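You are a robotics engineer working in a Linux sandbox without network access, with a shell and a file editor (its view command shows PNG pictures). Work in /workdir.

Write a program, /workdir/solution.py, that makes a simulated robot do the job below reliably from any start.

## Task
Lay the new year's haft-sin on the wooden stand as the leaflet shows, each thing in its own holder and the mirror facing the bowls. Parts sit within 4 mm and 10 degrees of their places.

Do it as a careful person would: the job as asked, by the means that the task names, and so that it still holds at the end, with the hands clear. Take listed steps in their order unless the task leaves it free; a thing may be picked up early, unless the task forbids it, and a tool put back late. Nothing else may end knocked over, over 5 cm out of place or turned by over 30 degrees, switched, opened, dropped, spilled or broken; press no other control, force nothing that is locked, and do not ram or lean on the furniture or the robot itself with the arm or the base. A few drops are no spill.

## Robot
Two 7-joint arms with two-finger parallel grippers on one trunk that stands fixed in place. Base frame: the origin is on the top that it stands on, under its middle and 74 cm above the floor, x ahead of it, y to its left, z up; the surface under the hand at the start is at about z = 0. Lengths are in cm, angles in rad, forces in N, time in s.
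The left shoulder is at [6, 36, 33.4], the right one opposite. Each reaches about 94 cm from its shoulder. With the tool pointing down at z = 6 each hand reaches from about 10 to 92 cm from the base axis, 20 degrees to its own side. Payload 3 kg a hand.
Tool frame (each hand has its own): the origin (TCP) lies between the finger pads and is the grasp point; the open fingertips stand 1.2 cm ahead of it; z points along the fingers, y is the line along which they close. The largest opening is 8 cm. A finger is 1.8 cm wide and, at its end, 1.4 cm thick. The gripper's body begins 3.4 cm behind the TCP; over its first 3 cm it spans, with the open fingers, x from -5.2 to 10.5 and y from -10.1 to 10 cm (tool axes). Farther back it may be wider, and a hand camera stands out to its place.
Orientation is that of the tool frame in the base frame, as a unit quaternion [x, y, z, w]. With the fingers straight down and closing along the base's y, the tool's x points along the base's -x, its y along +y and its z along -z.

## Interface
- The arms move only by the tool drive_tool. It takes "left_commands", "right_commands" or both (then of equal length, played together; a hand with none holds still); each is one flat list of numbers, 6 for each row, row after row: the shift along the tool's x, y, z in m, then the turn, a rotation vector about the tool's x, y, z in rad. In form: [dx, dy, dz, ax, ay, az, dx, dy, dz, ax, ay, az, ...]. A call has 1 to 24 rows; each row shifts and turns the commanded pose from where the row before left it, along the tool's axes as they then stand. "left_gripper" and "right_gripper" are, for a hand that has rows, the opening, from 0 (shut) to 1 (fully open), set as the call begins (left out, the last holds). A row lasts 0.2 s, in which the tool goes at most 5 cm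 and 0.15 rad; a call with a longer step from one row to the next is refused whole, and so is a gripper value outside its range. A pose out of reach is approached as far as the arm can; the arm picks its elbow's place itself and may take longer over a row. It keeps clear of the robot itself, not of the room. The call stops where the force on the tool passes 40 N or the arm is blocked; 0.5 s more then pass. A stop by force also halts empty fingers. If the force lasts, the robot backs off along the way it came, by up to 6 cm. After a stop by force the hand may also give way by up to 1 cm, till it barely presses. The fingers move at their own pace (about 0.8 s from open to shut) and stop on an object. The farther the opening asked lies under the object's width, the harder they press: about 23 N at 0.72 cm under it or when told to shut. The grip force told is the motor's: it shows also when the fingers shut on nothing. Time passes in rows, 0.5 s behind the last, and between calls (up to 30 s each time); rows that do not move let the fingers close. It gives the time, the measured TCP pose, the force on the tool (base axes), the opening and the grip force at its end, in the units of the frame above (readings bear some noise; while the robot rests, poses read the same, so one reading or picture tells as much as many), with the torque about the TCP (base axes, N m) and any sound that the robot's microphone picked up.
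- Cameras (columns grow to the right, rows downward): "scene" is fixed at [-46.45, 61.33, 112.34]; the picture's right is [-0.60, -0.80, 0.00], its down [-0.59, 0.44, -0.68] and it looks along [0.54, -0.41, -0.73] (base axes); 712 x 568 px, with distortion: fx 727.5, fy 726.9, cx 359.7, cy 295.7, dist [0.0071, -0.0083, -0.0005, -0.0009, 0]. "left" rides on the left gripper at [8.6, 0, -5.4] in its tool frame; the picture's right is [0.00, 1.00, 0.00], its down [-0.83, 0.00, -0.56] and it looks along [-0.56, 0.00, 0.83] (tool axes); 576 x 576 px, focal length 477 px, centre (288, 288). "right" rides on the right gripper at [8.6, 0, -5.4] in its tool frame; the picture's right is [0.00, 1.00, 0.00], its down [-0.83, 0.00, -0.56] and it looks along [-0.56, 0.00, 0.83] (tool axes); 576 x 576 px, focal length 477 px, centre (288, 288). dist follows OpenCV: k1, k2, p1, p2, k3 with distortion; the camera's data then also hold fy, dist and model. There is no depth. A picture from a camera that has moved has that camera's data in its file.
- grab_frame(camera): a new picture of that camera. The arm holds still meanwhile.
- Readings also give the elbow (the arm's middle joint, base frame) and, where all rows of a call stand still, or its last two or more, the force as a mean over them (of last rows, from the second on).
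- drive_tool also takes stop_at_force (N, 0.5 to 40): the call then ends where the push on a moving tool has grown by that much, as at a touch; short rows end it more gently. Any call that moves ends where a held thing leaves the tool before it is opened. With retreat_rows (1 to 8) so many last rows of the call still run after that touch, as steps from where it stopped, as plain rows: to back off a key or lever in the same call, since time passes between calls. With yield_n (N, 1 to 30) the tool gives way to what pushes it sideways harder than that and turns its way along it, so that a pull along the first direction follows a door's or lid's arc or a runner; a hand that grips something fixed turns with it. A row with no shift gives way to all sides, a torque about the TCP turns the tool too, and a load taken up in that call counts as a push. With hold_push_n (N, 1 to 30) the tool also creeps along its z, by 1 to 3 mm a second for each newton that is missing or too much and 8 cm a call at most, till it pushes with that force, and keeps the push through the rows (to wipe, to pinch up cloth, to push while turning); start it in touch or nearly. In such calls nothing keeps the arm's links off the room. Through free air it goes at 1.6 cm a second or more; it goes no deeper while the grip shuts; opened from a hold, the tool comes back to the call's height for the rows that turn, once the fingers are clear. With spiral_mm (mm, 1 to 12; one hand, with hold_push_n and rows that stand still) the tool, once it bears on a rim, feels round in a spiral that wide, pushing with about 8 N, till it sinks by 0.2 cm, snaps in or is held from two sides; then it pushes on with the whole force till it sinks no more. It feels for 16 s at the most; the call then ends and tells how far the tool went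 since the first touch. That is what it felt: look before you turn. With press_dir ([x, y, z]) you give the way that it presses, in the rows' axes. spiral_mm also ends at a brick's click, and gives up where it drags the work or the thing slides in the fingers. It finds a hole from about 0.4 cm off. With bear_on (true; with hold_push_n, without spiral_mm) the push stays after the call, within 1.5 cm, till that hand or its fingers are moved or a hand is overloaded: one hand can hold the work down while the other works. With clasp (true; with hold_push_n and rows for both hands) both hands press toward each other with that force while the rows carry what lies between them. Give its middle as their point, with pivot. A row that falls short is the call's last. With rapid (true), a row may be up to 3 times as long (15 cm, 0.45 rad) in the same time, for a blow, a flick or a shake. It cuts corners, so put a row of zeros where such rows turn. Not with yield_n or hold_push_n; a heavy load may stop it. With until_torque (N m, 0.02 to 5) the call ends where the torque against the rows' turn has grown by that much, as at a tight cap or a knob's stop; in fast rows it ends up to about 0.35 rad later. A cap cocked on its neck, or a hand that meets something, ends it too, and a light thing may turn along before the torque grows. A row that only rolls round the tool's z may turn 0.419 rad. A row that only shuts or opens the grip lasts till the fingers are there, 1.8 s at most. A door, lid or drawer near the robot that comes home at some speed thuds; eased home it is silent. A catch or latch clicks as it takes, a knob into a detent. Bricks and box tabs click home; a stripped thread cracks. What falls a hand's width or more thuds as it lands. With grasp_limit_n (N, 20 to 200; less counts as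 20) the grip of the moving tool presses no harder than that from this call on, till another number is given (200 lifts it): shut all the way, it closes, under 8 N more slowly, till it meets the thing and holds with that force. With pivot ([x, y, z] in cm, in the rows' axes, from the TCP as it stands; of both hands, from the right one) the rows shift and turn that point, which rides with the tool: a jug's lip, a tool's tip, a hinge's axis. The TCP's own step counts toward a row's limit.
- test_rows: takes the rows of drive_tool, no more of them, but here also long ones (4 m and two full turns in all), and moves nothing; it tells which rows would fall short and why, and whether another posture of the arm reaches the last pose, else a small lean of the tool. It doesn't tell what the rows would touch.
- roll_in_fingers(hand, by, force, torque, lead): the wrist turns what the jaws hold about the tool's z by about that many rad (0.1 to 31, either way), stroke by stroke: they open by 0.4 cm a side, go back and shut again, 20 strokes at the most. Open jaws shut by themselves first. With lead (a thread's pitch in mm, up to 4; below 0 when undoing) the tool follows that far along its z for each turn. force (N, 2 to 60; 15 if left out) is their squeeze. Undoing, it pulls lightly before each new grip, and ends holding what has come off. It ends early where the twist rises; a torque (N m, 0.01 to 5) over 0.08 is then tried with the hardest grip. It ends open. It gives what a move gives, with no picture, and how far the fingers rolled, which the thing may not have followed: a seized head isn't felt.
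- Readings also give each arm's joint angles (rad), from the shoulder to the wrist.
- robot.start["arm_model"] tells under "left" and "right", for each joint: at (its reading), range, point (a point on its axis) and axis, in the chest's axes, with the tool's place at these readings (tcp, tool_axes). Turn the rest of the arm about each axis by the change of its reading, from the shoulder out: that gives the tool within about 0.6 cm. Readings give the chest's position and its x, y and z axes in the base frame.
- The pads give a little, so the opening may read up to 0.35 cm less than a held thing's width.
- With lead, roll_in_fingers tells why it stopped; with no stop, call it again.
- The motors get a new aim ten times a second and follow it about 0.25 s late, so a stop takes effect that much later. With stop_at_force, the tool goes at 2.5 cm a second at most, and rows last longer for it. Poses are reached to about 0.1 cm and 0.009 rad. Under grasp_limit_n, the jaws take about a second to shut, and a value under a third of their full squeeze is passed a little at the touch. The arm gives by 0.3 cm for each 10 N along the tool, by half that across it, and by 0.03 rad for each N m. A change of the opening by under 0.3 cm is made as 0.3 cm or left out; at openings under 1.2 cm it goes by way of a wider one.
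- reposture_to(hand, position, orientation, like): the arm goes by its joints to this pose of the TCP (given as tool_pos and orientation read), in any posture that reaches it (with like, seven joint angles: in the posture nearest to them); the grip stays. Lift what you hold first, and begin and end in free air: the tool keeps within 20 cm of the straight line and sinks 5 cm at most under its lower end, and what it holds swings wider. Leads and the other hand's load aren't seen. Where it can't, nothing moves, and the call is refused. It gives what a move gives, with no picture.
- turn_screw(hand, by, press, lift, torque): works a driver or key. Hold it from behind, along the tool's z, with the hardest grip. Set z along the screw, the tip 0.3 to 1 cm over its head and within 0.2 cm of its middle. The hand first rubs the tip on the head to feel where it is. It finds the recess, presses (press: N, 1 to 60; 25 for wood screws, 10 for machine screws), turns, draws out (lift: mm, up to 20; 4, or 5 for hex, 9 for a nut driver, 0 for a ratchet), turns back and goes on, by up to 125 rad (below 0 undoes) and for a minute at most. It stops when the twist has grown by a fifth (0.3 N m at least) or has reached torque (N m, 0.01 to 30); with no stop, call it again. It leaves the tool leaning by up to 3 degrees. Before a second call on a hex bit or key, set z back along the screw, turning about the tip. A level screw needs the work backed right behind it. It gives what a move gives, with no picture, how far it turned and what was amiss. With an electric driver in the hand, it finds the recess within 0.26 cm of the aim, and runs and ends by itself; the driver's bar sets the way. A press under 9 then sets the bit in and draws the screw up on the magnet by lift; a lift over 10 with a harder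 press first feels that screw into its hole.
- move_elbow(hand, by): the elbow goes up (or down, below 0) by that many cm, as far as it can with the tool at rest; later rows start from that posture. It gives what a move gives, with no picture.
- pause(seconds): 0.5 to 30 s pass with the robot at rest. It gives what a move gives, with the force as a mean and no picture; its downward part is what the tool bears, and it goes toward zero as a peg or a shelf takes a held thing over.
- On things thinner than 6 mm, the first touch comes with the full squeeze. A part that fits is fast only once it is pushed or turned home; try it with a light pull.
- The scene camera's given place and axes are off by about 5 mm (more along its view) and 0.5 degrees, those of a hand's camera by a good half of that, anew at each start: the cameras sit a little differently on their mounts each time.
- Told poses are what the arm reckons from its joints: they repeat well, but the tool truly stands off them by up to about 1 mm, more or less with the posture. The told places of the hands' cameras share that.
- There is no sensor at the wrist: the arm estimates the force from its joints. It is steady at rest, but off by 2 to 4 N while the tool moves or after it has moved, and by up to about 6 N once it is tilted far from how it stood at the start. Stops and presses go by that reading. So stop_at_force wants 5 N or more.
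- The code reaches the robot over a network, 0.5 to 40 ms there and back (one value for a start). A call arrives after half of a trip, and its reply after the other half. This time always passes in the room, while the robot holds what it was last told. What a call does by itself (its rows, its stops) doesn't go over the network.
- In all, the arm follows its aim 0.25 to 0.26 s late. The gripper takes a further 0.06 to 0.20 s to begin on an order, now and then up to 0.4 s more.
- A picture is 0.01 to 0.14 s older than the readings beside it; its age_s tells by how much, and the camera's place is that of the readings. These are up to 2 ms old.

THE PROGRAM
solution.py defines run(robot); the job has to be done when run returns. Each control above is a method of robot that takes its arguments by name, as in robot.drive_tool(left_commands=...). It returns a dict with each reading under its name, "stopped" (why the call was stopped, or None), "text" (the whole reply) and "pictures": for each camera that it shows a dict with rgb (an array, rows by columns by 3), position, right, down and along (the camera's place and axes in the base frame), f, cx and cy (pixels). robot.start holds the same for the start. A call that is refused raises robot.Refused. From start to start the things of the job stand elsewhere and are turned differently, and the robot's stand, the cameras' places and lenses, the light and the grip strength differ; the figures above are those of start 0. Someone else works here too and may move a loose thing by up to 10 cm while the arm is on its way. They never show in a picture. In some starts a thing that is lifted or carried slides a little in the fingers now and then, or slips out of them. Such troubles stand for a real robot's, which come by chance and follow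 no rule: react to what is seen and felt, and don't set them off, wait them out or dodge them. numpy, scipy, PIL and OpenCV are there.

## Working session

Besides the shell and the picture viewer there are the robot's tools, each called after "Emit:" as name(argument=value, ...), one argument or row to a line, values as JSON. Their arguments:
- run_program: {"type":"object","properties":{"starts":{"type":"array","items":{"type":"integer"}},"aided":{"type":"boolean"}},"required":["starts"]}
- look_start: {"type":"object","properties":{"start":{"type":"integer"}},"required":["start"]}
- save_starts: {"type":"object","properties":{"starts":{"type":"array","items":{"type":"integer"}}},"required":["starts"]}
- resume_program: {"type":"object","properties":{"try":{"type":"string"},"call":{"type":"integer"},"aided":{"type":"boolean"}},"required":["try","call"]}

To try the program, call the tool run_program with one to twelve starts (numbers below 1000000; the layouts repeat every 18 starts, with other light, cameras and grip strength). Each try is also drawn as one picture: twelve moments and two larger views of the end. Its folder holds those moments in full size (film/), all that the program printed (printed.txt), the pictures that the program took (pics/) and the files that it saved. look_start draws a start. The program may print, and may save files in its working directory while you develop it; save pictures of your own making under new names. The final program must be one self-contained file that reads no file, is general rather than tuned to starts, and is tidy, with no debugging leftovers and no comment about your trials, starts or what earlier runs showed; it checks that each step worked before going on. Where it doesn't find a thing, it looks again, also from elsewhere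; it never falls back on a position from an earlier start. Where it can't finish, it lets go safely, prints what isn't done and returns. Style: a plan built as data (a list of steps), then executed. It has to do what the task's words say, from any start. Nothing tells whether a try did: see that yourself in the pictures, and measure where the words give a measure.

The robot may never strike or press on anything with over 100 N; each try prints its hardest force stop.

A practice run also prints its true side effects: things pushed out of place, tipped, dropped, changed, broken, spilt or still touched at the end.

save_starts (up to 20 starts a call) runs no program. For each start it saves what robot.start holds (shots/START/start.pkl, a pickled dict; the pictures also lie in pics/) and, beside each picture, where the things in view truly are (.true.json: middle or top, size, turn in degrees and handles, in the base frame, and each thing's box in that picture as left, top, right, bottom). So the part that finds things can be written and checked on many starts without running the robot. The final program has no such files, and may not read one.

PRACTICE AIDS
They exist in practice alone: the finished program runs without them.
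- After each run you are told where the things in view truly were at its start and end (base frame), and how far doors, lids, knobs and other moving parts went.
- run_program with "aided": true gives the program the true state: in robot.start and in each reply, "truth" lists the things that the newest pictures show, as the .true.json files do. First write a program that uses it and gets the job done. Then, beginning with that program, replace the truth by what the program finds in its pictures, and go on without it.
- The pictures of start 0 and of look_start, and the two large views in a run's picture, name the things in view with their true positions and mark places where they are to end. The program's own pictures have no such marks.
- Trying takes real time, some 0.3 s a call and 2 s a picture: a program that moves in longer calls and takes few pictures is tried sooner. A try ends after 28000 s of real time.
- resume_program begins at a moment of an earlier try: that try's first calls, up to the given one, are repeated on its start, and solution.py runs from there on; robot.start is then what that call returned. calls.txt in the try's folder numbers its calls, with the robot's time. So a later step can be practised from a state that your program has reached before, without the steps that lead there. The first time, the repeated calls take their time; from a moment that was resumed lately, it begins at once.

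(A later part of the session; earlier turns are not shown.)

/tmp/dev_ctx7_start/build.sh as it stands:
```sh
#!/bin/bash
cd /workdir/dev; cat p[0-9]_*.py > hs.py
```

```bash
cd /workdir/dev && cat tracer.py wrapper.py sm.sh t_park.py && ./build.sh && export OMP_NUM_THREADS=1 OPENBLAS_NUM_THREADS=1 && (timeout 560 python t_park.py "[None]" "[0,1,2,3,4,5,6,7,8]" > o1.txt 2>&1 & timeout 560 python t_park.py "[None]" "[9,10,11,12,13,14,15,16,17]" > o2.txt 2>&1; wait; cat o1.txt o2.txt)
```

```text
# dev-only tracing of hs.Job
import resource,faulthandler,sys,pickle,traceback,time,numpy as np,cv2
sys.path.insert(0,'/workdir/dev')
import hs
from hs import *
from devlib import NAMES,vec
LOG=open('trace.txt','w'); VIEWS=[]; STATE={'truth':[],'n':0,'t':0,'job':None}
faulthandler.enable(LOG)
def say(*a): print(*a,file=LOG,flush=True)
class Spy:
    def __init__(s,r): s._r=r; s.start=r.start; s.Refused=r.Refused
    def __getattr__(s,n):
        f=getattr(s._r,n)
        def g(**k):
            STATE['n']+=1
            r=f(**k)
            if n=='grab_frame': STATE['truth']=r.get('truth') or []; STATE['pic']=r['pictures'][k['camera']]
            if n=='test_rows' and 'fall short' in r['text']: say('   test_rows:',r['text'][:200].replace('\n',' '))
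            if r.get('time'): STATE['t']=r['time']
            if 'left the tool' in (r.get('stopped') or ''): say('   DROP at',r['left_tool_pos'] if 'left_commands' in k else r['right_tool_pos'])
            elif r.get('stopped') and not k.get('stop_at_force')==TOUCH: say('   stopped',n,r['stopped'][:150])
            return r
        return g
def true_of(th):
    tr=[t for t in STATE['truth'] if NAMES.get(t['name'])==th.name]
    return min(tr,key=lambda t:np.linalg.norm(np.array(t['centre'])-th.middle)) if tr else None
def true_err(th):
    t=true_of(th)
    if not t: return ''
    return 'err %s truetilt %s'%(np.r_[th.middle[:2]-t['centre'][:2],moved(th.frame,th.kind.hull)[:,2].min()-t['foot_top_z'][0] if lies(th.frame) else th.place[2]-t['foot_top_z'][0]],t['tilt'])
def wrap(cls,name,before=None,after=None):
    f=getattr(cls,name)
    def g(*a,**k):
        if before: before(*a,**k)
        r=f(*a,**k)
        if after: after(r,*a,**k)
        return r
    setattr(cls,name,g)
def keep(v,arm):
    v.n=len(VIEWS); VIEWS.append(dict(side=arm.side,pic=dict(STATE['pic'],rgb=cv2.imencode('.png',STATE['pic']['rgb'])[1]),gap=arm.gap,mount=arm.camera_mount,fix=arm.camera_fix.copy(),truth=STATE['truth'],fits=[],things=[(t.name,t.frame.copy(),t.holder) for t in STATE['job'].things],tool=arm.tool,call=STATE['n']))
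wrap(hs,'picture',after=keep)
wrap(Scene,'__init__',before=lambda job,r:STATE.update(job=job))
def meas(r,views,thing,things,spread,pivot=None):
    names=[sys._getframe(i).f_code.co_name for i in (2,3,4)]
    caller=next(n for n in names if n not in('remeasured','<genexpr>','<listcomp>','g'))
    if caller in('sightings','refresh','refined','worth','find_anyhow'): return
    for w in views: VIEWS[w.n]['fits'].append((caller,r.name,thing.frame.copy(),camera_frame(VIEWS[w.n]['pic'])@np.linalg.inv(w.told)@r.frame))
    P=thing.frame if pivot is None else pivot
    d=vec(np.linalg.inv(P)@r.frame@np.linalg.inv(thing.frame)@P)
    if r.name=='stand':
        if names[1]=='sight_in_hand' or caller!='stand_shift': say(f'   v{views[0].n} stand a{r.agreed:.2f} {d[:3]}')
    else: say(f'   v{[v.n for v in views]} {caller} {r.name} q{r.quality:.2f} a{r.agreed:.2f} change {d} tilt {tilt(r.frame)/DEG:.1f}',true_err(r))
wrap(hs,'measured',after=meas)
wrap(Scene,'survey',after=lambda r,job:say('survey t',STATE['t'],'views',len(VIEWS),[(t.name,round(t.quality,2)) for t in job.things if t.quality<.7],'missing',job.missing(KINDS),vec(job.named('stand').frame),*[vec(a.camera_fix) for a in job.arms]))
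wrap(Job,'attempt',before=lambda job,n,h:say('LAY',n,h,'t',STATE['t'],'call',STATE['n']))
wrap(Job,'inspect',before=lambda job:say('LAY inspect t',STATE['t'],'call',STATE['n']))
wrap(Scene,'search',before=lambda job,*a:say('  SEARCH',a,job.last_seen.get(a[0])),after=lambda r,job,n:found(job.things[-1]))
def found(th):
    say('  FOUND',th.middle,'tilt',round(tilt(th.frame)/DEG),'az',round(azimuth(th.frame)/DEG),'q%.2f a%.2f'%(th.quality,th.agreed),true_err(th),'v',len(VIEWS)-1)
    for v in VIEWS[-3:]:
        v['fits'].append(('search',th.name,th.frame.copy(),th.frame.copy()))
        if true_of(th): v['fallen']=(th.name,true_of(th))
wrap(Scene,'travel',after=lambda r,job,arm,q:r or say('   NO TRAVEL',arm.side,arm.joints,q))
wrap(Job,'line_up',after=lambda r,job,th,g:say('  route',th.name,r and (r.arm.side,r.carry[0]/[1,1,1,DEG,DEG],r.carry[-1]/[1,1,1,DEG,DEG],round(r.cost,1),r.hold.grip,round(r.hold.lift,1)),'cpu',round(time.process_time())))
wrap(Job,'pick',after=lambda r,job,route,th:say('  held',vec(r)[:3],'gap',route.arm.gap))
def drove(r,arm,path,**k):
    if k.get('stop_at_force')==TOUCH: say('   touch miss',arm.tool[:3,3]-path[-1][:3,3]-UP,'gap',arm.gap,bool(r))
wrap(Job,'watch',after=lambda r,job,arm,th,n:say('  watch',len(r)==n,[(round(np.arctan2(*(th.place-v.frame[:3,3])[1::-1])/DEG),round(np.arcsin(unit(v.frame[:3,3]-th.place)[2])/DEG)) for v in r]))
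def sat(r,job,th,holder,views,spread):
    if views: say('  sits',r,th.name,'off',th.middle-moved(job.goal(holder),th.kind.middle[None])[0],'tilt %.1f q%.2f'%(tilt(th.frame)/DEG,th.quality))
wrap(Job,'sits',after=sat)
wrap(Job,'make_way',before=lambda *a:say('  MAKE WAY'))
wrap(Arm,'drive',after=drove)
oi=Trouble.__init__
def ti(s,*a):
    say('  TROUBLE',*a,'t',STATE.get('t'),'call',STATE['n'])
    oi(s,*a)
Trouble.__init__=ti
DeadEnd.__init__=lambda s,*a:(say('  TROUBLE DEADEND',*a),Exception.__init__(s,*a))[1]
def verdict():
    """true errors of the things against their holders, from the newest truths"""
    last={}
    for v in VIEWS:
        for t in v['truth']:
            n=NAMES.get(t['name'])
            if n=='candle': n+='L' if t['centre'][1]>STATE['job'].named('stand').place[1] else 'R'
            last[n]=t
    if 'stand' not in last: return
    S=true_stand=pose((*last['stand']['centre'][:2],0),(0,0,(last['stand']['yaw']+90)*DEG)); out=[]; ok=True
    for st in PLAN:
        n=st['thing']+({'left socket':'L','right socket':'R'}.get(st['holder'],'')); h=HOLDERS[st['holder']]
        if n not in last: out.append(n+' unseen'); ok=False; continue
        t=last[n]; e=np.r_[np.array(t['centre'][:2])-moved(S,np.array([[h.x,h.y,0]]))[0,:2],t['foot_top_z'][0]-1.8]
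        if np.linalg.norm(e)>.21 or t['tilt']>3: out.append(f"{n} {e} tilt {t['tilt']}")
        ok&=np.linalg.norm(e)<.4 and t['tilt']<10
    say('VERDICT','ok' if ok else 'BAD',last['stand']['centre'],*out)
def run(robot,main=None):
    t0=time.process_time()
    try: (main or hs.run)(Spy(robot))
    except Exception: say(traceback.format_exc()[-900:]); print(traceback.format_exc()[-150:])
    try: verdict()
    except Exception: say(traceback.format_exc()[-300:])
    say('END t',STATE.get('t'),'cpu',round(time.process_time()-t0),'views',len(VIEWS),'MB',resource.getrusage(0).ru_maxrss//1024); pickle.dump(VIEWS,open('views.pkl','wb'))
import sys; sys.path.insert(0,'/workdir/dev')
from tracer import run
#!/bin/bash
# short summary of traces: sm.sh 013
for d in /workdir/runs/$1_*; do echo "== $(basename $d) $(tail -1 $d/trace.txt | cut -c1-60) touches $(grep -c 'touch miss' $d/trace.txt) $(grep VERDICT $d/trace.txt | cut -c1-300)"; grep -E "^LAY|TROUBLE|DROP|SEARCH|FOUND|MAKE|sits False|watch False|Error|test_rows|stopped|NO TRAVEL" $d/trace.txt | awk '/^LAY/{l=$0;next}{if(l!=""){print l;l=""};print}' | cut -c1-${2:-130} | head -${3:-25}; done
from t_plan import *
from multiprocessing import Pool
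def go(a):
    s,parked=a
    arms,things=setup(s); stand=[t for t in things if t.name=='stand'][0]; out=[]; cs=[]
    if parked:
        for arm in arms: arm.parked=np.array(parked)
    for step in PLAN:
        c=[t for t in things if t.name==step['thing'] and not t.holder]
        if not c: continue
        h=HOLDERS[step['holder']]; goal=stand.frame@pose((h.x,h.y,STAND_TOP)); th=min(c,key=lambda t:np.linalg.norm(t.place-goal[:3,3]))
        rs=plan_routes(arms,th,goal,things)
        if rs: cs.append(rs[0].cost)
        else:
            t0=time.time(); d=next(detours(arms,th,goal,things),None)
            out.append(f'{s}:{th.name[:4]}({th.place[0]:.0f},{th.place[1]:.0f})'+(f'>{"" if d[0] is th else d[0].name[:4]}({d[1][0,3]:.0f},{d[1][1,3]:.0f})' if d else '**FAIL')+f'{time.time()-t0:.0f}s')
            if d: d[0].frame=d[1]
        th.frame=goal; th.holder=step['holder']
    return out,cs
if __name__=='__main__':
  for parked in eval(sys.argv[1]):
    t0=time.time()
    with Pool(2) as p: R=p.map(go,[(s,parked) for s in (eval(sys.argv[2]) if len(sys.argv)>2 else range(18))],1)
    print(parked,'%.0fs'%(time.time()-t0),'mean cost %.2f'%np.mean(sum([r[1] for r in R],[])),*sum([r[0] for r in R],[]),flush=True)
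None 239s mean cost 7.86 0:coin(23,-37)>(54,15)10s 1:coin(15,-51)>(57,0)9s 2:olea(23,40)>(57,9)8s 8:appl(33,15)>(57,0)2s 8:suma(16,-67)>(57,0)2s
None 208s mean cost 6.64 11:appl(30,19)>(33,9)4s 11:coin(23,-48)>(30,12)4s 13:olea(25,36)>(57,15)7s 15:coin(17,-46)>(12,15)24s
```

```bash
cd /workdir && cp dev/wrapper.py solution.py
```

```text
(no output)
```

Emit:
run_program(
  starts=[8,9,12,13,14,15],
  aided=true,
)

```text
start 8: the program ran to its end; ended at 3052 s after 1686 calls; force stops 0; side effects: none; picture: runs/025_start8/film.png
truly, at the start (base frame, cm): sumac bowl middle [15.5, -67.3, 2.3], turned 118.0 degrees; samanu bowl middle [24.1, 25.6, 2.0], turned -133.0 degrees; coin bowl middle [30.7, -69.8, 2.0], turned -56.0 degrees; oleaster bowl middle [15.1, 11.9, 2.4], turned -169.0 degrees; vinegar bowl middle [50.1, -37.2, 1.8], turned 76.0 degrees; garlic bowl middle [21.5, -52.1, 2.9], turned 41.0 degrees; wheatgrass bowl middle [65.5, -6.4, 4.4], turned 50.0 degrees; small apple middle [33.4, 14.6, 2.6], turned 105.0 degrees; brass mirror middle [44.1, 14.0, 9.1], turned -87.0 degrees; red taper candle middle [40.7, 20.3, 6.3], turned -87.0 degrees; blue wooden egg middle [34.3, -45.6, 2.7], turned 36.0 degrees; red taper candle middle [41.4, 7.3, 6.3], turned -87.0 degrees; yellow wooden egg middle [50.9, -47.3, 2.7], turned -96.0 degrees; egg rest middle [43.0, -51.5, 1.0], turned -90.0 degrees; leaflet middle [65.6, -45.1, 13.3], turned -88.0 degrees; candle holder middle [42.3, 13.9, 1.4], turned -87.0 degrees
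truly, at the end (base frame, cm): sumac bowl middle [15.5, -67.3, 2.3], turned 118.0 degrees; samanu bowl middle [24.1, 25.6, 2.0], turned -133.0 degrees; coin bowl middle [30.7, -69.8, 2.0], turned -56.0 degrees; oleaster bowl middle [15.1, 11.9, 2.4], turned -169.0 degrees; vinegar bowl middle [50.1, -37.2, 1.8], turned 76.0 degrees; garlic bowl middle [33.5, -14.5, 4.6], turned -9.0 degrees; wheatgrass bowl middle [34.2, -20.1, 6.2], turned 32.0 degrees; small apple middle [34.6, -28.6, 4.4], turned 65.0 degrees; brass mirror middle [41.3, -19.9, 10.1], turned -90.0 degrees; red taper candle middle [40.8, -31.5, 7.3], turned -147.0 degrees; blue wooden egg middle [34.3, -45.6, 2.7], turned 36.0 degrees; red taper candle middle [40.8, -8.5, 7.3], turned -107.0 degrees; yellow wooden egg middle [50.9, -47.3, 2.7], turned -96.0 degrees
Stopped: the garlic does not come to sit in the back left ring.
Not done: step 5, the garlic into the back left ring.
Not done: step 6, the yellow egg into the right cup.
Not done: step 6, the blue egg into the left cup.
Not done: step 7, the samanu into the second front ring.
Not done: step 7, the sumac into the first front ring.
Not done: step 8, the vinegar into the fifth front ring.
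Not done: step 8, the oleaster into the fourth front ring.
Not done: step 8, the coins into the third front ring.

start 9: the program ran to its end; ended at 1042 s after 719 calls; force stops 0; side effects: none; picture: runs/025_start9/film.png
truly, at the start (base frame, cm): sumac bowl middle [16.7, -9.6, 2.3], turned 170.0 degrees; samanu bowl middle [28.7, 41.4, 2.0], turned -35.0 degrees; coin bowl middle [32.5, -18.0, 2.0], turned -67.0 degrees; oleaster bowl middle [12.7, 16.0, 2.4], turned -20.0 degrees; vinegar bowl middle [14.5, 6.1, 1.8], turned 105.0 degrees; garlic bowl middle [50.8, 1.2, 2.9], turned 166.0 degrees; wheatgrass bowl middle [22.0, 59.3, 4.4], turned -140.0 degrees; small apple middle [37.7, 46.2, 2.6], turned 165.0 degrees; brass mirror middle [57.5, 42.4, 9.1], turned -77.0 degrees; red taper candle middle [53.1, 48.0, 6.3], turned -77.0 degrees; blue wooden egg middle [49.7, 20.5, 2.7], turned -8.0 degrees; red taper candle middle [56.0, 35.4, 6.3], turned -77.0 degrees; yellow wooden egg middle [2.7, -21.7, 2.7], turned -156.0 degrees; wooden stand middle [33.2, 10.0, 2.1], turned -90.0 degrees; candle holder middle [55.7, 42.0, 1.4], turned -77.0 degrees; egg rest middle [43.0, -21.5, 1.0], turned -90.0 degrees
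truly, at the end (base frame, cm): sumac bowl middle [27.4, 26.1, 4.1], turned 110.0 degrees; samanu bowl middle [26.8, 18.1, 3.8], turned -76.0 degrees; coin bowl middle [26.4, 10.1, 3.8], turned -38.0 degrees; oleaster bowl middle [26.8, 2.0, 4.2], turned 43.0 degrees; vinegar bowl middle [27.4, -6.0, 3.6], turned 161.0 degrees; garlic bowl middle [34.6, 18.6, 4.7], turned -110.0 degrees; wheatgrass bowl middle [34.2, 10.0, 6.2], turned 40.0 degrees; small apple middle [34.6, 1.5, 4.4], turned 10.0 degrees; brass mirror middle [41.2, 10.0, 10.1], turned -90.0 degrees; red taper candle middle [40.8, -1.5, 7.3], turned -138.0 degrees; blue wooden egg middle [35.0, 26.5, 4.5], turned 151.0 degrees; red taper candle middle [40.8, 21.5, 7.3], turned -97.0 degrees; yellow wooden egg middle [35.0, -6.4, 4.5], turned -48.0 degrees

start 12: the program ran to its end; ended at 742 s after 480 calls; force stops 0; side effects: none; picture: runs/025_start12/film.png
truly, at the start (base frame, cm): sumac bowl middle [32.4, -35.2, 2.3], turned -35.0 degrees; samanu bowl middle [29.3, 29.1, 2.0], turned -13.0 degrees; coin bowl middle [38.7, -46.6, 2.0], turned 133.0 degrees; oleaster bowl middle [9.9, 8.1, 2.4], turned 2.0 degrees; garlic bowl middle [16.8, -20.5, 2.9], turned 62.0 degrees; wheatgrass bowl middle [10.1, -1.2, 4.4], turned -75.0 degrees; small apple middle [32.4, 43.1, 2.6], turned -139.0 degrees; brass mirror middle [55.1, 20.1, 9.1], turned -111.0 degrees; red taper candle middle [54.7, 27.3, 6.3], turned -111.0 degrees; blue wooden egg middle [28.1, -25.6, 2.7], turned 16.0 degrees; red taper candle middle [50.0, 15.2, 6.3], turned -111.0 degrees; yellow wooden egg middle [49.9, -21.3, 2.7], turned 15.0 degrees; leaflet middle [65.9, -22.5, 13.3], turned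 -88.0 degrees; egg rest middle [43.0, -31.5, 1.0], turned -90.0 degrees; candle holder middle [53.5, 20.8, 1.4], turned -111.0 degrees; wooden stand middle [33.2, 0.0, 2.1], turned -90.0 degrees
truly, at the end (base frame, cm): sumac bowl middle [27.4, 16.0, 4.1], turned -95.0 degrees; samanu bowl middle [26.7, 8.0, 3.8], turned 43.0 degrees; coin bowl middle [26.3, -0.1, 3.8], turned -167.0 degrees; oleaster bowl middle [26.8, -8.1, 4.2], turned 139.0 degrees; vinegar bowl middle [27.5, -15.9, 3.6], turned -170.0 degrees; garlic bowl middle [34.6, 8.5, 4.7], turned 137.0 degrees; wheatgrass bowl middle [34.2, 0.1, 6.2], turned 81.0 degrees; small apple middle [34.6, -8.4, 4.4], turned 54.0 degrees; brass mirror middle [41.2, 0.0, 10.1], turned -90.0 degrees; red taper candle middle [40.8, -11.5, 7.3], turned -172.0 degrees; blue wooden egg middle [34.9, 16.5, 4.5], turned 63.0 degrees; red taper candle middle [40.8, 11.5, 7.3], turned -108.0 degrees; yellow wooden egg middle [34.9, -16.5, 4.5], turned -86.0 degrees

start 13: the program ran to its end; ended at 1759 s after 1166 calls; force stops 0; side effects: none; picture: runs/025_start13/film.png
truly, at the start (base frame, cm): sumac bowl middle [17.5, 3.5, 2.3], turned 65.0 degrees; samanu bowl middle [15.0, 16.1, 2.0], turned -126.0 degrees; oleaster bowl middle [25.3, 35.6, 2.4], turned -94.0 degrees; vinegar bowl middle [30.4, -24.6, 1.8], turned 15.0 degrees; garlic bowl middle [14.3, -16.3, 2.9], turned 106.0 degrees; wheatgrass bowl middle [53.9, 24.9, 4.4], turned -15.0 degrees; small apple middle [25.0, 60.0, 2.6], turned -156.0 degrees; brass mirror middle [42.9, 44.9, 9.1], turned -58.0 degrees; red taper candle middle [36.8, 48.8, 6.3], turned -58.0 degrees; blue wooden egg middle [16.4, -5.8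, 2.7], turned 112.0 degrees; red taper candle middle [43.8, 37.8, 6.3], turned -58.0 degrees; yellow wooden egg middle [49.2, -6.1, 2.7], turned 167.0 degrees; wooden stand middle [33.2, 10.0, 2.1], turned -90.0 degrees; leaflet middle [65.0, -17.9, 13.3], turned -86.0 degrees; candle holder middle [41.3, 43.9, 1.4], turned -58.0 degrees; egg rest middle [43.0, -21.5, 1.0], turned -90.0 degrees
truly, at the end (base frame, cm): sumac bowl middle [27.5, 26.1, 4.1], turned 65.0 degrees; samanu bowl middle [26.8, 18.0, 3.8], turned -126.0 degrees; coin bowl middle [26.5, 10.0, 3.8], turned 129.0 degrees; oleaster bowl middle [26.8, 2.1, 4.2], turned -61.0 degrees; vinegar bowl middle [27.5, -6.0, 3.6], turned 18.0 degrees; garlic bowl middle [34.5, 18.4, 4.7], turned -150.0 degrees; wheatgrass bowl middle [34.3, 10.1, 6.2], turned 125.0 degrees; small apple middle [34.6, 1.6, 4.4], turned 48.0 degrees; brass mirror middle [41.2, 10.0, 10.1], turned -90.0 degrees; red taper candle middle [40.8, -1.5, 7.3], turned -118.0 degrees; blue wooden egg middle [35.0, 26.6, 4.5], turned -128.0 degrees; red taper candle middle [40.8, 21.5, 7.3], turned -81.0 degrees; yellow wooden egg middle [35.0, -6.5, 4.5], turned 38.0 degrees

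start 14: the program ran to its end; ended at 949 s after 615 calls; force stops 0; side effects: none; picture: runs/025_start14/film.png
truly, at the start (base frame, cm): sumac bowl middle [14.3, 13.8, 2.3], turned -78.0 degrees; samanu bowl middle [54.0, 43.1, 2.0], turned 166.0 degrees; coin bowl middle [14.4, -22.7, 2.0], turned 147.0 degrees; oleaster bowl middle [32.9, 31.3, 2.4], turned 158.0 degrees; vinegar bowl middle [30.2, -23.6, 1.8], turned 41.0 degrees; garlic bowl middle [17.4, -10.4, 2.9], turned -121.0 degrees; small apple middle [55.4, 17.4, 2.6], turned 22.0 degrees; brass mirror middle [44.6, 42.0, 9.1], turned -87.0 degrees; red taper candle middle [41.3, 48.3, 6.3], turned -87.0 degrees; blue wooden egg middle [48.8, -3.3, 2.7], turned 13.0 degrees; red taper candle middle [42.0, 35.3, 6.3], turned -87.0 degrees; yellow wooden egg middle [50.0, -28.3, 2.7], turned 116.0 degrees; candle holder middle [42.8, 41.9, 1.4], turned -87.0 degrees; wooden stand middle [33.2, 5.0, 2.1], turned -90.0 degrees; leaflet middle [64.6, -19.7, 13.3], turned -88.0 degrees
truly, at the end (base frame, cm): sumac bowl middle [27.5, 21.1, 4.1], turned -118.0 degrees; samanu bowl middle [26.7, 13.0, 3.8], turned 101.0 degrees; coin bowl middle [26.4, 5.1, 3.8], turned -45.0 degrees; oleaster bowl middle [26.9, -2.9, 4.2], turned -35.0 degrees; vinegar bowl middle [27.5, -10.9, 3.6], turned 40.0 degrees; garlic bowl middle [34.5, 13.6, 4.7], turned -13.0 degrees; wheatgrass bowl middle [34.2, 5.1, 6.2], turned -83.0 degrees; small apple middle [34.4, -3.6, 4.4], turned 18.0 degrees; brass mirror middle [41.2, 5.0, 10.1], turned -90.0 degrees; red taper candle middle [40.8, -6.6, 7.3], turned -165.0 degrees; blue wooden egg middle [35.0, 21.6, 4.5], turned 37.0 degrees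; red taper candle middle [40.8, 16.5, 7.3], turned -119.0 degrees; yellow wooden egg middle [35.0, -11.5, 4.5], turned 23.0 degrees

start 15: the program ran to its end; ended at 2448 s after 1543 calls; force stops 0; side effects: none; picture: runs/025_start15/film.png
truly, at the start (base frame, cm): sumac bowl middle [10.9, -21.0, 2.3], turned 44.0 degrees; samanu bowl middle [31.1, 35.7, 2.0], turned -138.0 degrees; coin bowl middle [17.1, -45.8, 2.0], turned -99.0 degrees; oleaster bowl middle [11.4, 13.5, 2.4], turned -44.0 degrees; vinegar bowl middle [39.1, -57.7, 1.8], turned 149.0 degrees; garlic bowl middle [32.4, -46.4, 2.9], turned 164.0 degrees; wheatgrass bowl middle [48.7, 38.5, 4.4], turned -36.0 degrees; small apple middle [56.4, 14.5, 2.6], turned 45.0 degrees; brass mirror middle [43.2, 20.7, 9.1], turned -103.0 degrees; red taper candle middle [41.7, 27.7, 6.3], turned -103.0 degrees; blue wooden egg middle [48.9, -37.0, 2.7], turned 50.0 degrees; red taper candle middle [38.8, 15.1, 6.3], turned -103.0 degrees; yellow wooden egg middle [49.1, -24.1, 2.7], turned -63.0 degrees; leaflet middle [64.4, -33.7, 13.3], turned -89.0 degrees; wooden stand middle [33.2, -10.0, 2.1], turned -90.0 degrees; candle holder middle [41.4, 21.1, 1.4], turned -103.0 degrees
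truly, at the end (base frame, cm): samanu bowl middle [31.1, 35.7, 2.0], turned -138.0 degrees; coin bowl middle [17.1, -45.8, 2.0], turned -99.0 degrees; oleaster bowl middle [11.4, 13.5, 2.4], turned -44.0 degrees; vinegar bowl middle [39.1, -57.7, 1.8], turned 149.0 degrees; garlic bowl middle [31.5, 0.7, 4.5], turned 51.0 degrees; red taper candle middle [40.8, -21.5, 7.3], turned -140.0 degrees; blue wooden egg middle [48.9, -37.0, 2.7], turned 50.0 degrees; yellow wooden egg middle [49.1, -24.1, 2.7], turned -63.0 degrees
Stopped: the garlic was not found.
Not done: step 5, the garlic into the back left ring.
Not done: step 6, the yellow egg into the right cup.
Not done: step 6, the blue egg into the left cup.
Not done: step 7, the samanu into the second front ring.
Not done: step 7, the sumac into the first front ring.
Not done: step 8, the vinegar into the fifth front ring.
Not done: step 8, the oleaster into the fourth front ring.
Not done: step 8, the coins into the third front ring.
```

```bash
cd /workdir/dev && ./sm.sh 025 170 45
```

```text
== 025_start12 END t 742.4 cpu 62 views 74 MB 424 touches 13 VERDICT ok [33.2, 0.0, 2.1]
== 025_start13 END t 1758.7 cpu 270 views 194 MB 382 touches 19 VERDICT ok [33.2, 10.0, 2.1]
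LAY garlic back left ring t 350.9 call 243
  TROUBLE the garlic is not where it was seen t 374.5 call 254
LAY inspect t 374.5 call 254
  SEARCH ('garlic',) [32.49 34.27  2.  ]
  TROUBLE the right arm refused a move: it found no way there; nothing moved t 637.4 call 406
  TROUBLE the right arm refused a move: it found no way there; nothing moved t 640.4 call 408
  TROUBLE the right arm refused a move: it found no way there; nothing moved t 640.4 call 409
  TROUBLE the right arm refused a move: it found no way there; nothing moved t 642.4 call 411
  TROUBLE the right arm refused a move: it found no way there; nothing moved t 643.2 call 413
   NO TRAVEL right [ 0.44 -0.48  0.08  2.02  0.05  1.58  1.53] [ 0.43 -0.95  1.41  2.35  1.01  1.26  1.53]
  TROUBLE the right arm refused a move: it found no way there; nothing moved t 643.2 call 414
  TROUBLE the right arm refused a move: it found no way there; nothing moved t 644.3 call 416
  TROUBLE the right arm refused a move: it found no way there; nothing moved t 645.4 call 418
  TROUBLE the right arm refused a move: it found no way there; nothing moved t 647.3 call 420
  TROUBLE the right arm refused a move: it found no way there; nothing moved t 648.4 call 422
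   NO TRAVEL right [ 0.28 -0.55  0.16  2.03  0.14  1.59  1.66] [ 0.28 -1.28  1.38  2.27  1.23  1.53  1.66]
  TROUBLE the right arm refused a move: it found no way there; nothing moved t 648.4 call 423
  TROUBLE the right arm refused a move: it found no way there; nothing moved t 649.4 call 425
  TROUBLE the right arm refused a move: it found no way there; nothing moved t 650.3 call 427
  TROUBLE the right arm refused a move: it found no way there; nothing moved t 651.9 call 429
  TROUBLE the right arm refused a move: it found no way there; nothing moved t 652.7 call 431
   NO TRAVEL right [ 0.33 -0.5   0.1   2.01  0.08  1.59  1.54] [ 0.36 -1.18  1.28  2.16  1.09  1.58  1.55]
  TROUBLE the right arm refused a move: it found no way there; nothing moved t 652.7 call 432
  TROUBLE the right arm refused a move: it found no way there; nothing moved t 653.6 call 434
  TROUBLE the right arm refused a move: it found no way there; nothing moved t 654.6 call 436
  TROUBLE the right arm refused a move: it found no way there; nothing moved t 655.6 call 438
  TROUBLE the right arm refused a move: it found no way there; nothing moved t 656.4 call 440
   NO TRAVEL right [ 0.18 -0.5   0.1   2.01  0.08  1.6   1.88] [ 0.21 -1.3   1.38  2.23  1.24  1.55  1.89]
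  TROUBLE the right arm refused a move: it found no way there; nothing moved t 656.4 call 441
  TROUBLE the right arm refused a move: it found no way there; nothing moved t 657.3 call 443
  TROUBLE the right arm refused a move: it found no way there; nothing moved t 658.5 call 445
  TROUBLE the right arm refused a move: it found no way there; nothing moved t 659.6 call 447
  TROUBLE the right arm refused a move: it found no way there; nothing moved t 660.3 call 449
   NO TRAVEL right [ 0.66 -0.47  0.1   2.02  0.05  1.57  1.54] [ 0.69 -0.7   1.24  2.29  0.71  1.21  1.55]
  TROUBLE the right arm refused a move: it found no way there; nothing moved t 660.3 call 450
  TROUBLE the right arm refused a move: it found no way there; nothing moved t 661.2 call 452
  TROUBLE the right arm refused a move: it found no way there; nothing moved t 662.4 call 454
  TROUBLE the right arm refused a move: it found no way there; nothing moved t 663.6 call 456
  TROUBLE the right arm refused a move: it found no way there; nothing moved t 664.4 call 458
   NO TRAVEL right [ 0.21 -0.51  0.08  2.01  0.07  1.6   1.73] [ 0.21 -1.31  1.27  2.07  1.2   1.7   1.74]
  TROUBLE the right arm refused a move: it found no way there; nothing moved t 664.4 call 459
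  TROUBLE the right arm refused a move: it found no way there; nothing moved t 665.4 call 461
  TROUBLE the right arm refused a move: it found no way there; nothing moved t 666.8 call 463
  TROUBLE the right arm refused a move: it found no way there; nothing moved t 668.3 call 465
  TROUBLE the right arm refused a move: it found no way there; nothing moved t 669.0 call 467
== 025_start14 END t 949.2 cpu 82 views 103 MB 424 touches 17 VERDICT ok [33.2, 5.0, 2.1]
LAY mirror slot t 99.5 call 76
  TROUBLE the right arm refused a move: it found no way there; nothing moved t 142.9 call 101
LAY samanu second front ring t 477.4 call 323
  TROUBLE the samanu is not under the hand t 496.4 call 335
LAY inspect t 496.4 call 335
  SEARCH ('samanu',) [53.92 43.15  2.  ]
  FOUND [55.36 37.65  1.95] tilt 0 az 0 q0.97 a0.75 err [-0.04  0.05  0.  ] truetilt 0 v 63
== 025_start15 END t 2447.7 cpu 461 views 249 MB 283 touches 9 VERDICT BAD [33.2, -10.0, 2.1] apple [ 0.1 -0.2  0. ] tilt 0 garlic [-3.   2.2 -1.3] tilt 86 yellow egg [14.1  2.4 -1.8] tilt 0 blue egg [ 13.9 -43.5  -1.8] tilt 0 samanu [ 4.3 37.7 -1.8] tilt 0 sumac [-16.6 -27.   -1.8] tilt 0 vinegar [ 11.6 -31.7  -1.8] tilt 0 oleaster [-15.4  31.5  -1.8] tilt 0 c
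LAY candle left socket t 188.1 call 128
   DROP at [38.83, 15.0, 13.98]
  TROUBLE the right hand did not arrive: stopped in row 4 (right hand): the held thing left the tool; the commanded pose is now the measured one t 203.9 call 142
LAY inspect t 206.2 call 144
  SEARCH ('candle',) [38.83 15.01  2.  ]
  FOUND [38.76 14.94  6.38] tilt 0 az 0 q0.97 a0.68 err [ 0.06 -0.06  0.  ] truetilt 0 v 34
LAY garlic back left ring t 482.1 call 316
  TROUBLE the garlic is not under the hand t 500.3 call 328
LAY inspect t 500.3 call 328
  SEARCH ('garlic',) [ 32.39 -46.43   2.  ]
  FOUND [ 26.77 -50.26   2.85] tilt 0 az 0 q0.97 a0.68 err [-0.03 -0.06  0.  ] truetilt 0 v 70
LAY garlic back left ring t 623.0 call 396
  sits False garlic off [-0.25  0.15  0.  ] tilt 0.0 q0.00
  sits False garlic off [-0.21  0.54 -0.12] tilt 5.7 q0.00
LAY garlic back left ring t 700.1 call 446
  SEARCH ('garlic',) [34.54 -1.61  2.  ]
   NO TRAVEL right [ 0.32 -0.24 -0.01  2.4   0.21  1.17  0.74] [-0.89  0.94  1.59  2.19 -1.02  1.23 -3.23]
  FOUND [30.83  1.62  2.14] tilt 143 az 73 q0.51 a0.50 err [-0.67  0.92 -0.81] truetilt 86 v 117
  MAKE WAY
  TROUBLE no arm can bring the garlic to its place t 1007.3 call 607
LAY inspect t 1007.3 call 607
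  SEARCH ('garlic',) [30.83  1.62  2.  ]
   NO TRAVEL right [ 0.38 -0.24 -0.06  2.4   0.19  1.17  0.75] [-0.89  0.93  1.6   2.2  -1.02  1.23 -3.23]
  TROUBLE the right arm refused a move: it found no way there; nothing moved t 1470.1 call 836
  TROUBLE the right arm refused a move: it found no way there; nothing moved t 1473.2 call 838
  TROUBLE the right arm refused a move: it found no way there; nothing moved t 1473.2 call 839
  TROUBLE the right arm refused a move: it found no way there; nothing moved t 1475.2 call 841
  TROUBLE the right arm refused a move: it found no way there; nothing moved t 1475.9 call 843
   NO TRAVEL right [ 0.43 -0.48  0.07  2.02  0.06  1.58  1.53] [ 0.42 -1.01  1.42  2.33  1.06  1.29  1.53]
  TROUBLE the right arm refused a move: it found no way there; nothing moved t 1475.9 call 844
  TROUBLE the right arm refused a move: it found no way there; nothing moved t 1476.8 call 846
  TROUBLE the right arm refused a move: it found no way there; nothing moved t 1477.9 call 848
  TROUBLE the right arm refused a move: it found no way there; nothing moved t 1479.8 call 850
  TROUBLE the right arm refused a move: it found no way there; nothing moved t 1481.7 call 852
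   NO TRAVEL right [ 0.29 -0.59  0.23  2.04  0.21  1.59  1.68] [ 0.29 -1.3   1.39  2.26  1.25  1.53  1.68]
  TROUBLE the right arm refused a move: it found no way there; nothing moved t 1481.7 call 853
  TROUBLE the right arm refused a move: it found no way there; nothing moved t 1483.6 call 855
  TROUBLE the right arm refused a move: it found no way there; nothing moved t 1483.6 call 856
  TROUBLE the right arm refused a move: it found no way there; nothing moved t 1483.6 call 857
  TROUBLE the right arm refused a move: it found no way there; nothing moved t 1484.6 call 859
   NO TRAVEL right [ 0.35 -0.54  0.17  2.01  0.13  1.6   1.56] [ 0.36 -1.2   1.3   2.14  1.12  1.59  1.56]
  TROUBLE the right arm refused a move: it found no way there; nothing moved t 1484.6 call 860
  TROUBLE the right arm refused a move: it found no way there; nothing moved t 1485.7 call 862
  TROUBLE the right arm refused a move: it found no way there; nothing moved t 1486.5 call 864
  TROUBLE the right arm refused a move: it found no way there; nothing moved t 1487.4 call 866
== 025_start8 END t 3052.1 cpu 642 views 369 MB 420 touches 12 VERDICT BAD [33.2, -20.0, 2.1] garlic [-1.  -3.  -1.8] tilt 75 yellow egg [ 15.9 -10.8  -1.8] tilt 0 blue egg [ -0.7 -42.1  -1.8] tilt 0 samanu [-2.7 37.6 -1.8] tilt 0 sumac [-12.  -63.3  -1.8] tilt 0 vinegar [22.6 -1.2 -1.8] tilt 0 oleaster [-11.7  39.9  -1.8] tilt 0 coins [  4.3 -49.8  -1.8] tilt 
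LAY mirror slot t 100.9 call 73
   DROP at [44.11, 14.01, 20.86]
  TROUBLE the left hand did not arrive: stopped in row 5 (left hand): the held thing left the tool; the commanded pose is now the measured one t 120.5 call 85
LAY inspect t 122.9 call 87
  SEARCH ('mirror',) [44.12 14.    2.  ]
  FOUND [44.14 13.88  9.1 ] tilt 0 az 0 q0.99 a0.72 err [ 0.04 -0.02  0.  ] truetilt 0 v 25
LAY garlic back left ring t 437.6 call 283
  sits False garlic off [-0.48  0.3  -0.  ] tilt 0.4 q0.12
  sits False garlic off [-0.96  0.54  0.25] tilt 6.1 q0.64
LAY garlic back left ring t 505.9 call 325
  SEARCH ('garlic',) [ 34.53 -11.54   2.  ]
  FOUND [ 33.42 -10.43   5.44] tilt 32 az 172 q0.74 a0.51 err [0.02 0.37 1.86] truetilt 34 v 64
  sits False garlic off [-0.5  -0.43  0.  ] tilt 0.5 q0.36
  sits False garlic off [-0.39 -0.05  0.2 ] tilt 3.0 q0.64
LAY garlic back left ring t 671.1 call 420
  SEARCH ('garlic',) [ 34.53 -11.54   2.  ]
  FOUND [ 34.23 -11.87   4.55] tilt 19 az 67 q0.64 a0.44 err [ 0.13 -0.37  0.18] truetilt 17 v 98
   DROP at [34.17, -11.39, 12.72]
  TROUBLE the left hand did not arrive: stopped in row 6 (left hand): the held thing left the tool; the commanded pose is now the measured one t 908.7 call 545
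LAY inspect t 911.2 call 547
  SEARCH ('garlic',) [ 34.17 -11.37   2.  ]
  FOUND [ 33.59 -14.46   4.64] tilt 79 az -110 q0.73 a0.65 err [-0.01  0.14  1.85] truetilt 75 v 113
  sits False mirror off [-0.39 -0.04 -0.  ] tilt 2.8 q0.66
  sits False mirror off [-0.39 -0.03 -0.  ] tilt 2.7 q0.91
LAY mirror slot t 1042.3 call 617
  SEARCH ('mirror',) [ 40.85 -20.06   2.  ]
  FOUND [ 40.91 -20.    10.09] tilt 3 az 177 q0.96 a0.74 err [ 0.01 -0.    0.  ] truetilt 3 v 121
  sits False mirror off [-0.45 -0.03 -0.01] tilt 2.1 q0.86
  TROUBLE the mirror is not under the hand t 1094.5 call 653
LAY inspect t 1094.5 call 653
  SEARCH ('mirror',) [ 40.42 -19.21   2.  ]
  FOUND [ 40.78 -19.98  10.09] tilt 2 az 176 q0.93 a0.65 err [-0.12  0.02  0.  ] truetilt 3 v 135
LAY mirror slot t 1143.3 call 688
  sits False mirror off [-0.4  -0.02 -0.06] tilt 2.3 q0.95
LAY garlic back left ring t 1208.7 call 729
  MAKE WAY
  TROUBLE no arm can bring the garlic to its place t 1208.7 call 729
LAY inspect t 1208.7 call 729
  SEARCH ('garlic',) [ 33.55 -14.65   2.  ]
  FOUND [ 34.66 -28.86   3.91] tilt 33 az -64 q0.48 a0.51 err [  1.16 -14.36   0.73] truetilt 75 v 156
  sits False apple off [ 0.12 -0.07  0.  ] tilt 0.2 q0.24
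LAY garlic back left ring t 1378.9 call 805
  TROUBLE the garlic is not under the hand t 1402.6 call 816
LAY inspect t 1402.6 call 816
  SEARCH ('garlic',) [ 34.66 -28.86   2.  ]
== 025_start9 END t 1042.3 cpu 115 views 107 MB 476 touches 17 VERDICT ok [33.2, 10.0, 2.1]
LAY blue egg left cup t 425.9 call 290
   NO TRAVEL left [-0.24  1.08  1.86  2.39 -1.67  1.93 -0.98] [-1.5   0.    0.    1.9   0.    1.4  -0.75]
  TROUBLE the right arm refused a move: it found no way there; nothing moved t 436.4 call 295
  TROUBLE the right arm refused a move: it found no way there; nothing moved t 436.4 call 296
  TROUBLE the right arm refused a move: it found no way there; nothing moved t 437.2 call 298
  TROUBLE the right arm refused a move: it found no way there; nothing moved t 438.0 call 300
  TROUBLE the right arm refused a move: it found no way there; nothing moved t 438.8 call 302
   NO TRAVEL right [ 0.87 -0.38  0.03  1.93  0.    1.6  -0.13] [ 0.91  0.87  0.04  0.8  -0.05  1.68 -0.12]
   NO TRAVEL left [-0.24  1.08  1.86  2.39 -1.67  1.93 -0.98] [-1.5   0.    0.    1.9   0.    1.4  -0.75]
  TROUBLE the right arm refused a move: it found no way there; nothing moved t 438.8 call 303
  TROUBLE the right arm refused a move: it found no way there; nothing moved t 439.7 call 305
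  TROUBLE the right arm refused a move: it found no way there; nothing moved t 440.5 call 307
  TROUBLE the right arm refused a move: it found no way there; nothing moved t 441.2 call 309
  TROUBLE the right arm refused a move: it found no way there; nothing moved t 442.0 call 311
   NO TRAVEL right [ 0.85 -0.37  0.04  1.93  0.01  1.6  -0.06] [ 0.9   0.87  0.03  0.79 -0.04  1.69 -0.05]
   NO TRAVEL left [-0.24  1.08  1.86  2.39 -1.67  1.93 -0.98] [-1.5   0.    0.    1.9   0.    1.4  -0.75]
  TROUBLE the right arm refused a move: it found no way there; nothing moved t 442.0 call 312
  TROUBLE the right arm refused a move: it found no way there; nothing moved t 442.9 call 314
  TROUBLE the right arm refused a move: it found no way there; nothing moved t 444.1 call 316
  TROUBLE the right arm refused a move: it found no way there; nothing moved t 445.2 call 318
  TROUBLE the right arm refused a move: it found no way there; nothing moved t 445.9 call 320
   NO TRAVEL right [ 0.83 -0.37  0.03  1.93  0.02  1.6   0.57] [0.86 0.79 0.01 0.94 0.11 1.58 0.58]
   NO TRAVEL left [-0.24  1.08  1.86  2.39 -1.67  1.93 -0.98] [-1.5   0.    0.    1.9   0.    1.4  -0.75]
  TROUBLE the right arm refused a move: it found no way there; nothing moved t 445.9 call 321
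  TROUBLE the right arm refused a move: it found no way there; nothing moved t 446.9 call 323
  TROUBLE the right arm refused a move: it found no way there; nothing moved t 448.1 call 325
  TROUBLE the right arm refused a move: it found no way there; nothing moved t 449.2 call 327
  TROUBLE the right arm refused a move: it found no way there; nothing moved t 450.0 call 329
   NO TRAVEL right [ 0.89 -0.38  0.01  1.93  0.    1.6  -0.12] [ 0.91  0.87  0.04  0.8  -0.05  1.68 -0.12]
   NO TRAVEL left [-0.24  1.08  1.86  2.39 -1.67  1.93 -0.98] [-1.5   0.    0.    1.9   0.    1.4  -0.75]
  TROUBLE the right arm refused a move: it found no way there; nothing moved t 450.0 call 330
  TROUBLE the right arm refused a move: it found no way there; nothing moved t 450.9 call 332
  TROUBLE the right arm refused a move: it found no way there; nothing moved t 452.1 call 334
  TROUBLE the right arm refused a move: it found no way there; nothing moved t 453.2 call 336
  TROUBLE the right arm refused a move: it found no way there; nothing moved t 454.0 call 338
   NO TRAVEL right [ 0.81 -0.37  0.04  1.93  0.03  1.6   0.56] [0.86 0.79 0.01 0.94 0.11 1.58 0.58]
   NO TRAVEL left [-0.24  1.08  1.86  2.39 -1.67  1.93 -0.98] [-1.5   0.    0.    1.9   0.    1.4  -0.75]
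  TROUBLE the right arm refused a move: it found no way there; nothing moved t 454.0 call 339
  TROUBLE the right arm refused a move: it found no way there; nothing moved t 454.9 call 341
  TROUBLE the right arm refused a move: it found no way there; nothing moved t 455.6 call 343
  TROUBLE the right arm refused a move: it found no way there; nothing moved t 456.5 call 345
  TROUBLE the right arm refused a move: it found no way there; nothing moved t 457.2 call 347
   NO TRAVEL right [ 0.8  -0.37  0.05  1.93  0.02  1.6   0.57] [0.86 0.79 0.01 0.94 0.11 1.58 0.58]
  MAKE WAY
   NO TRAVEL left [-0.24  1.08  1.86  2.39 -1.67  1.93 -0.98] [-1.5   0.    0.    1.9   0.    1.4  -0.75]
```

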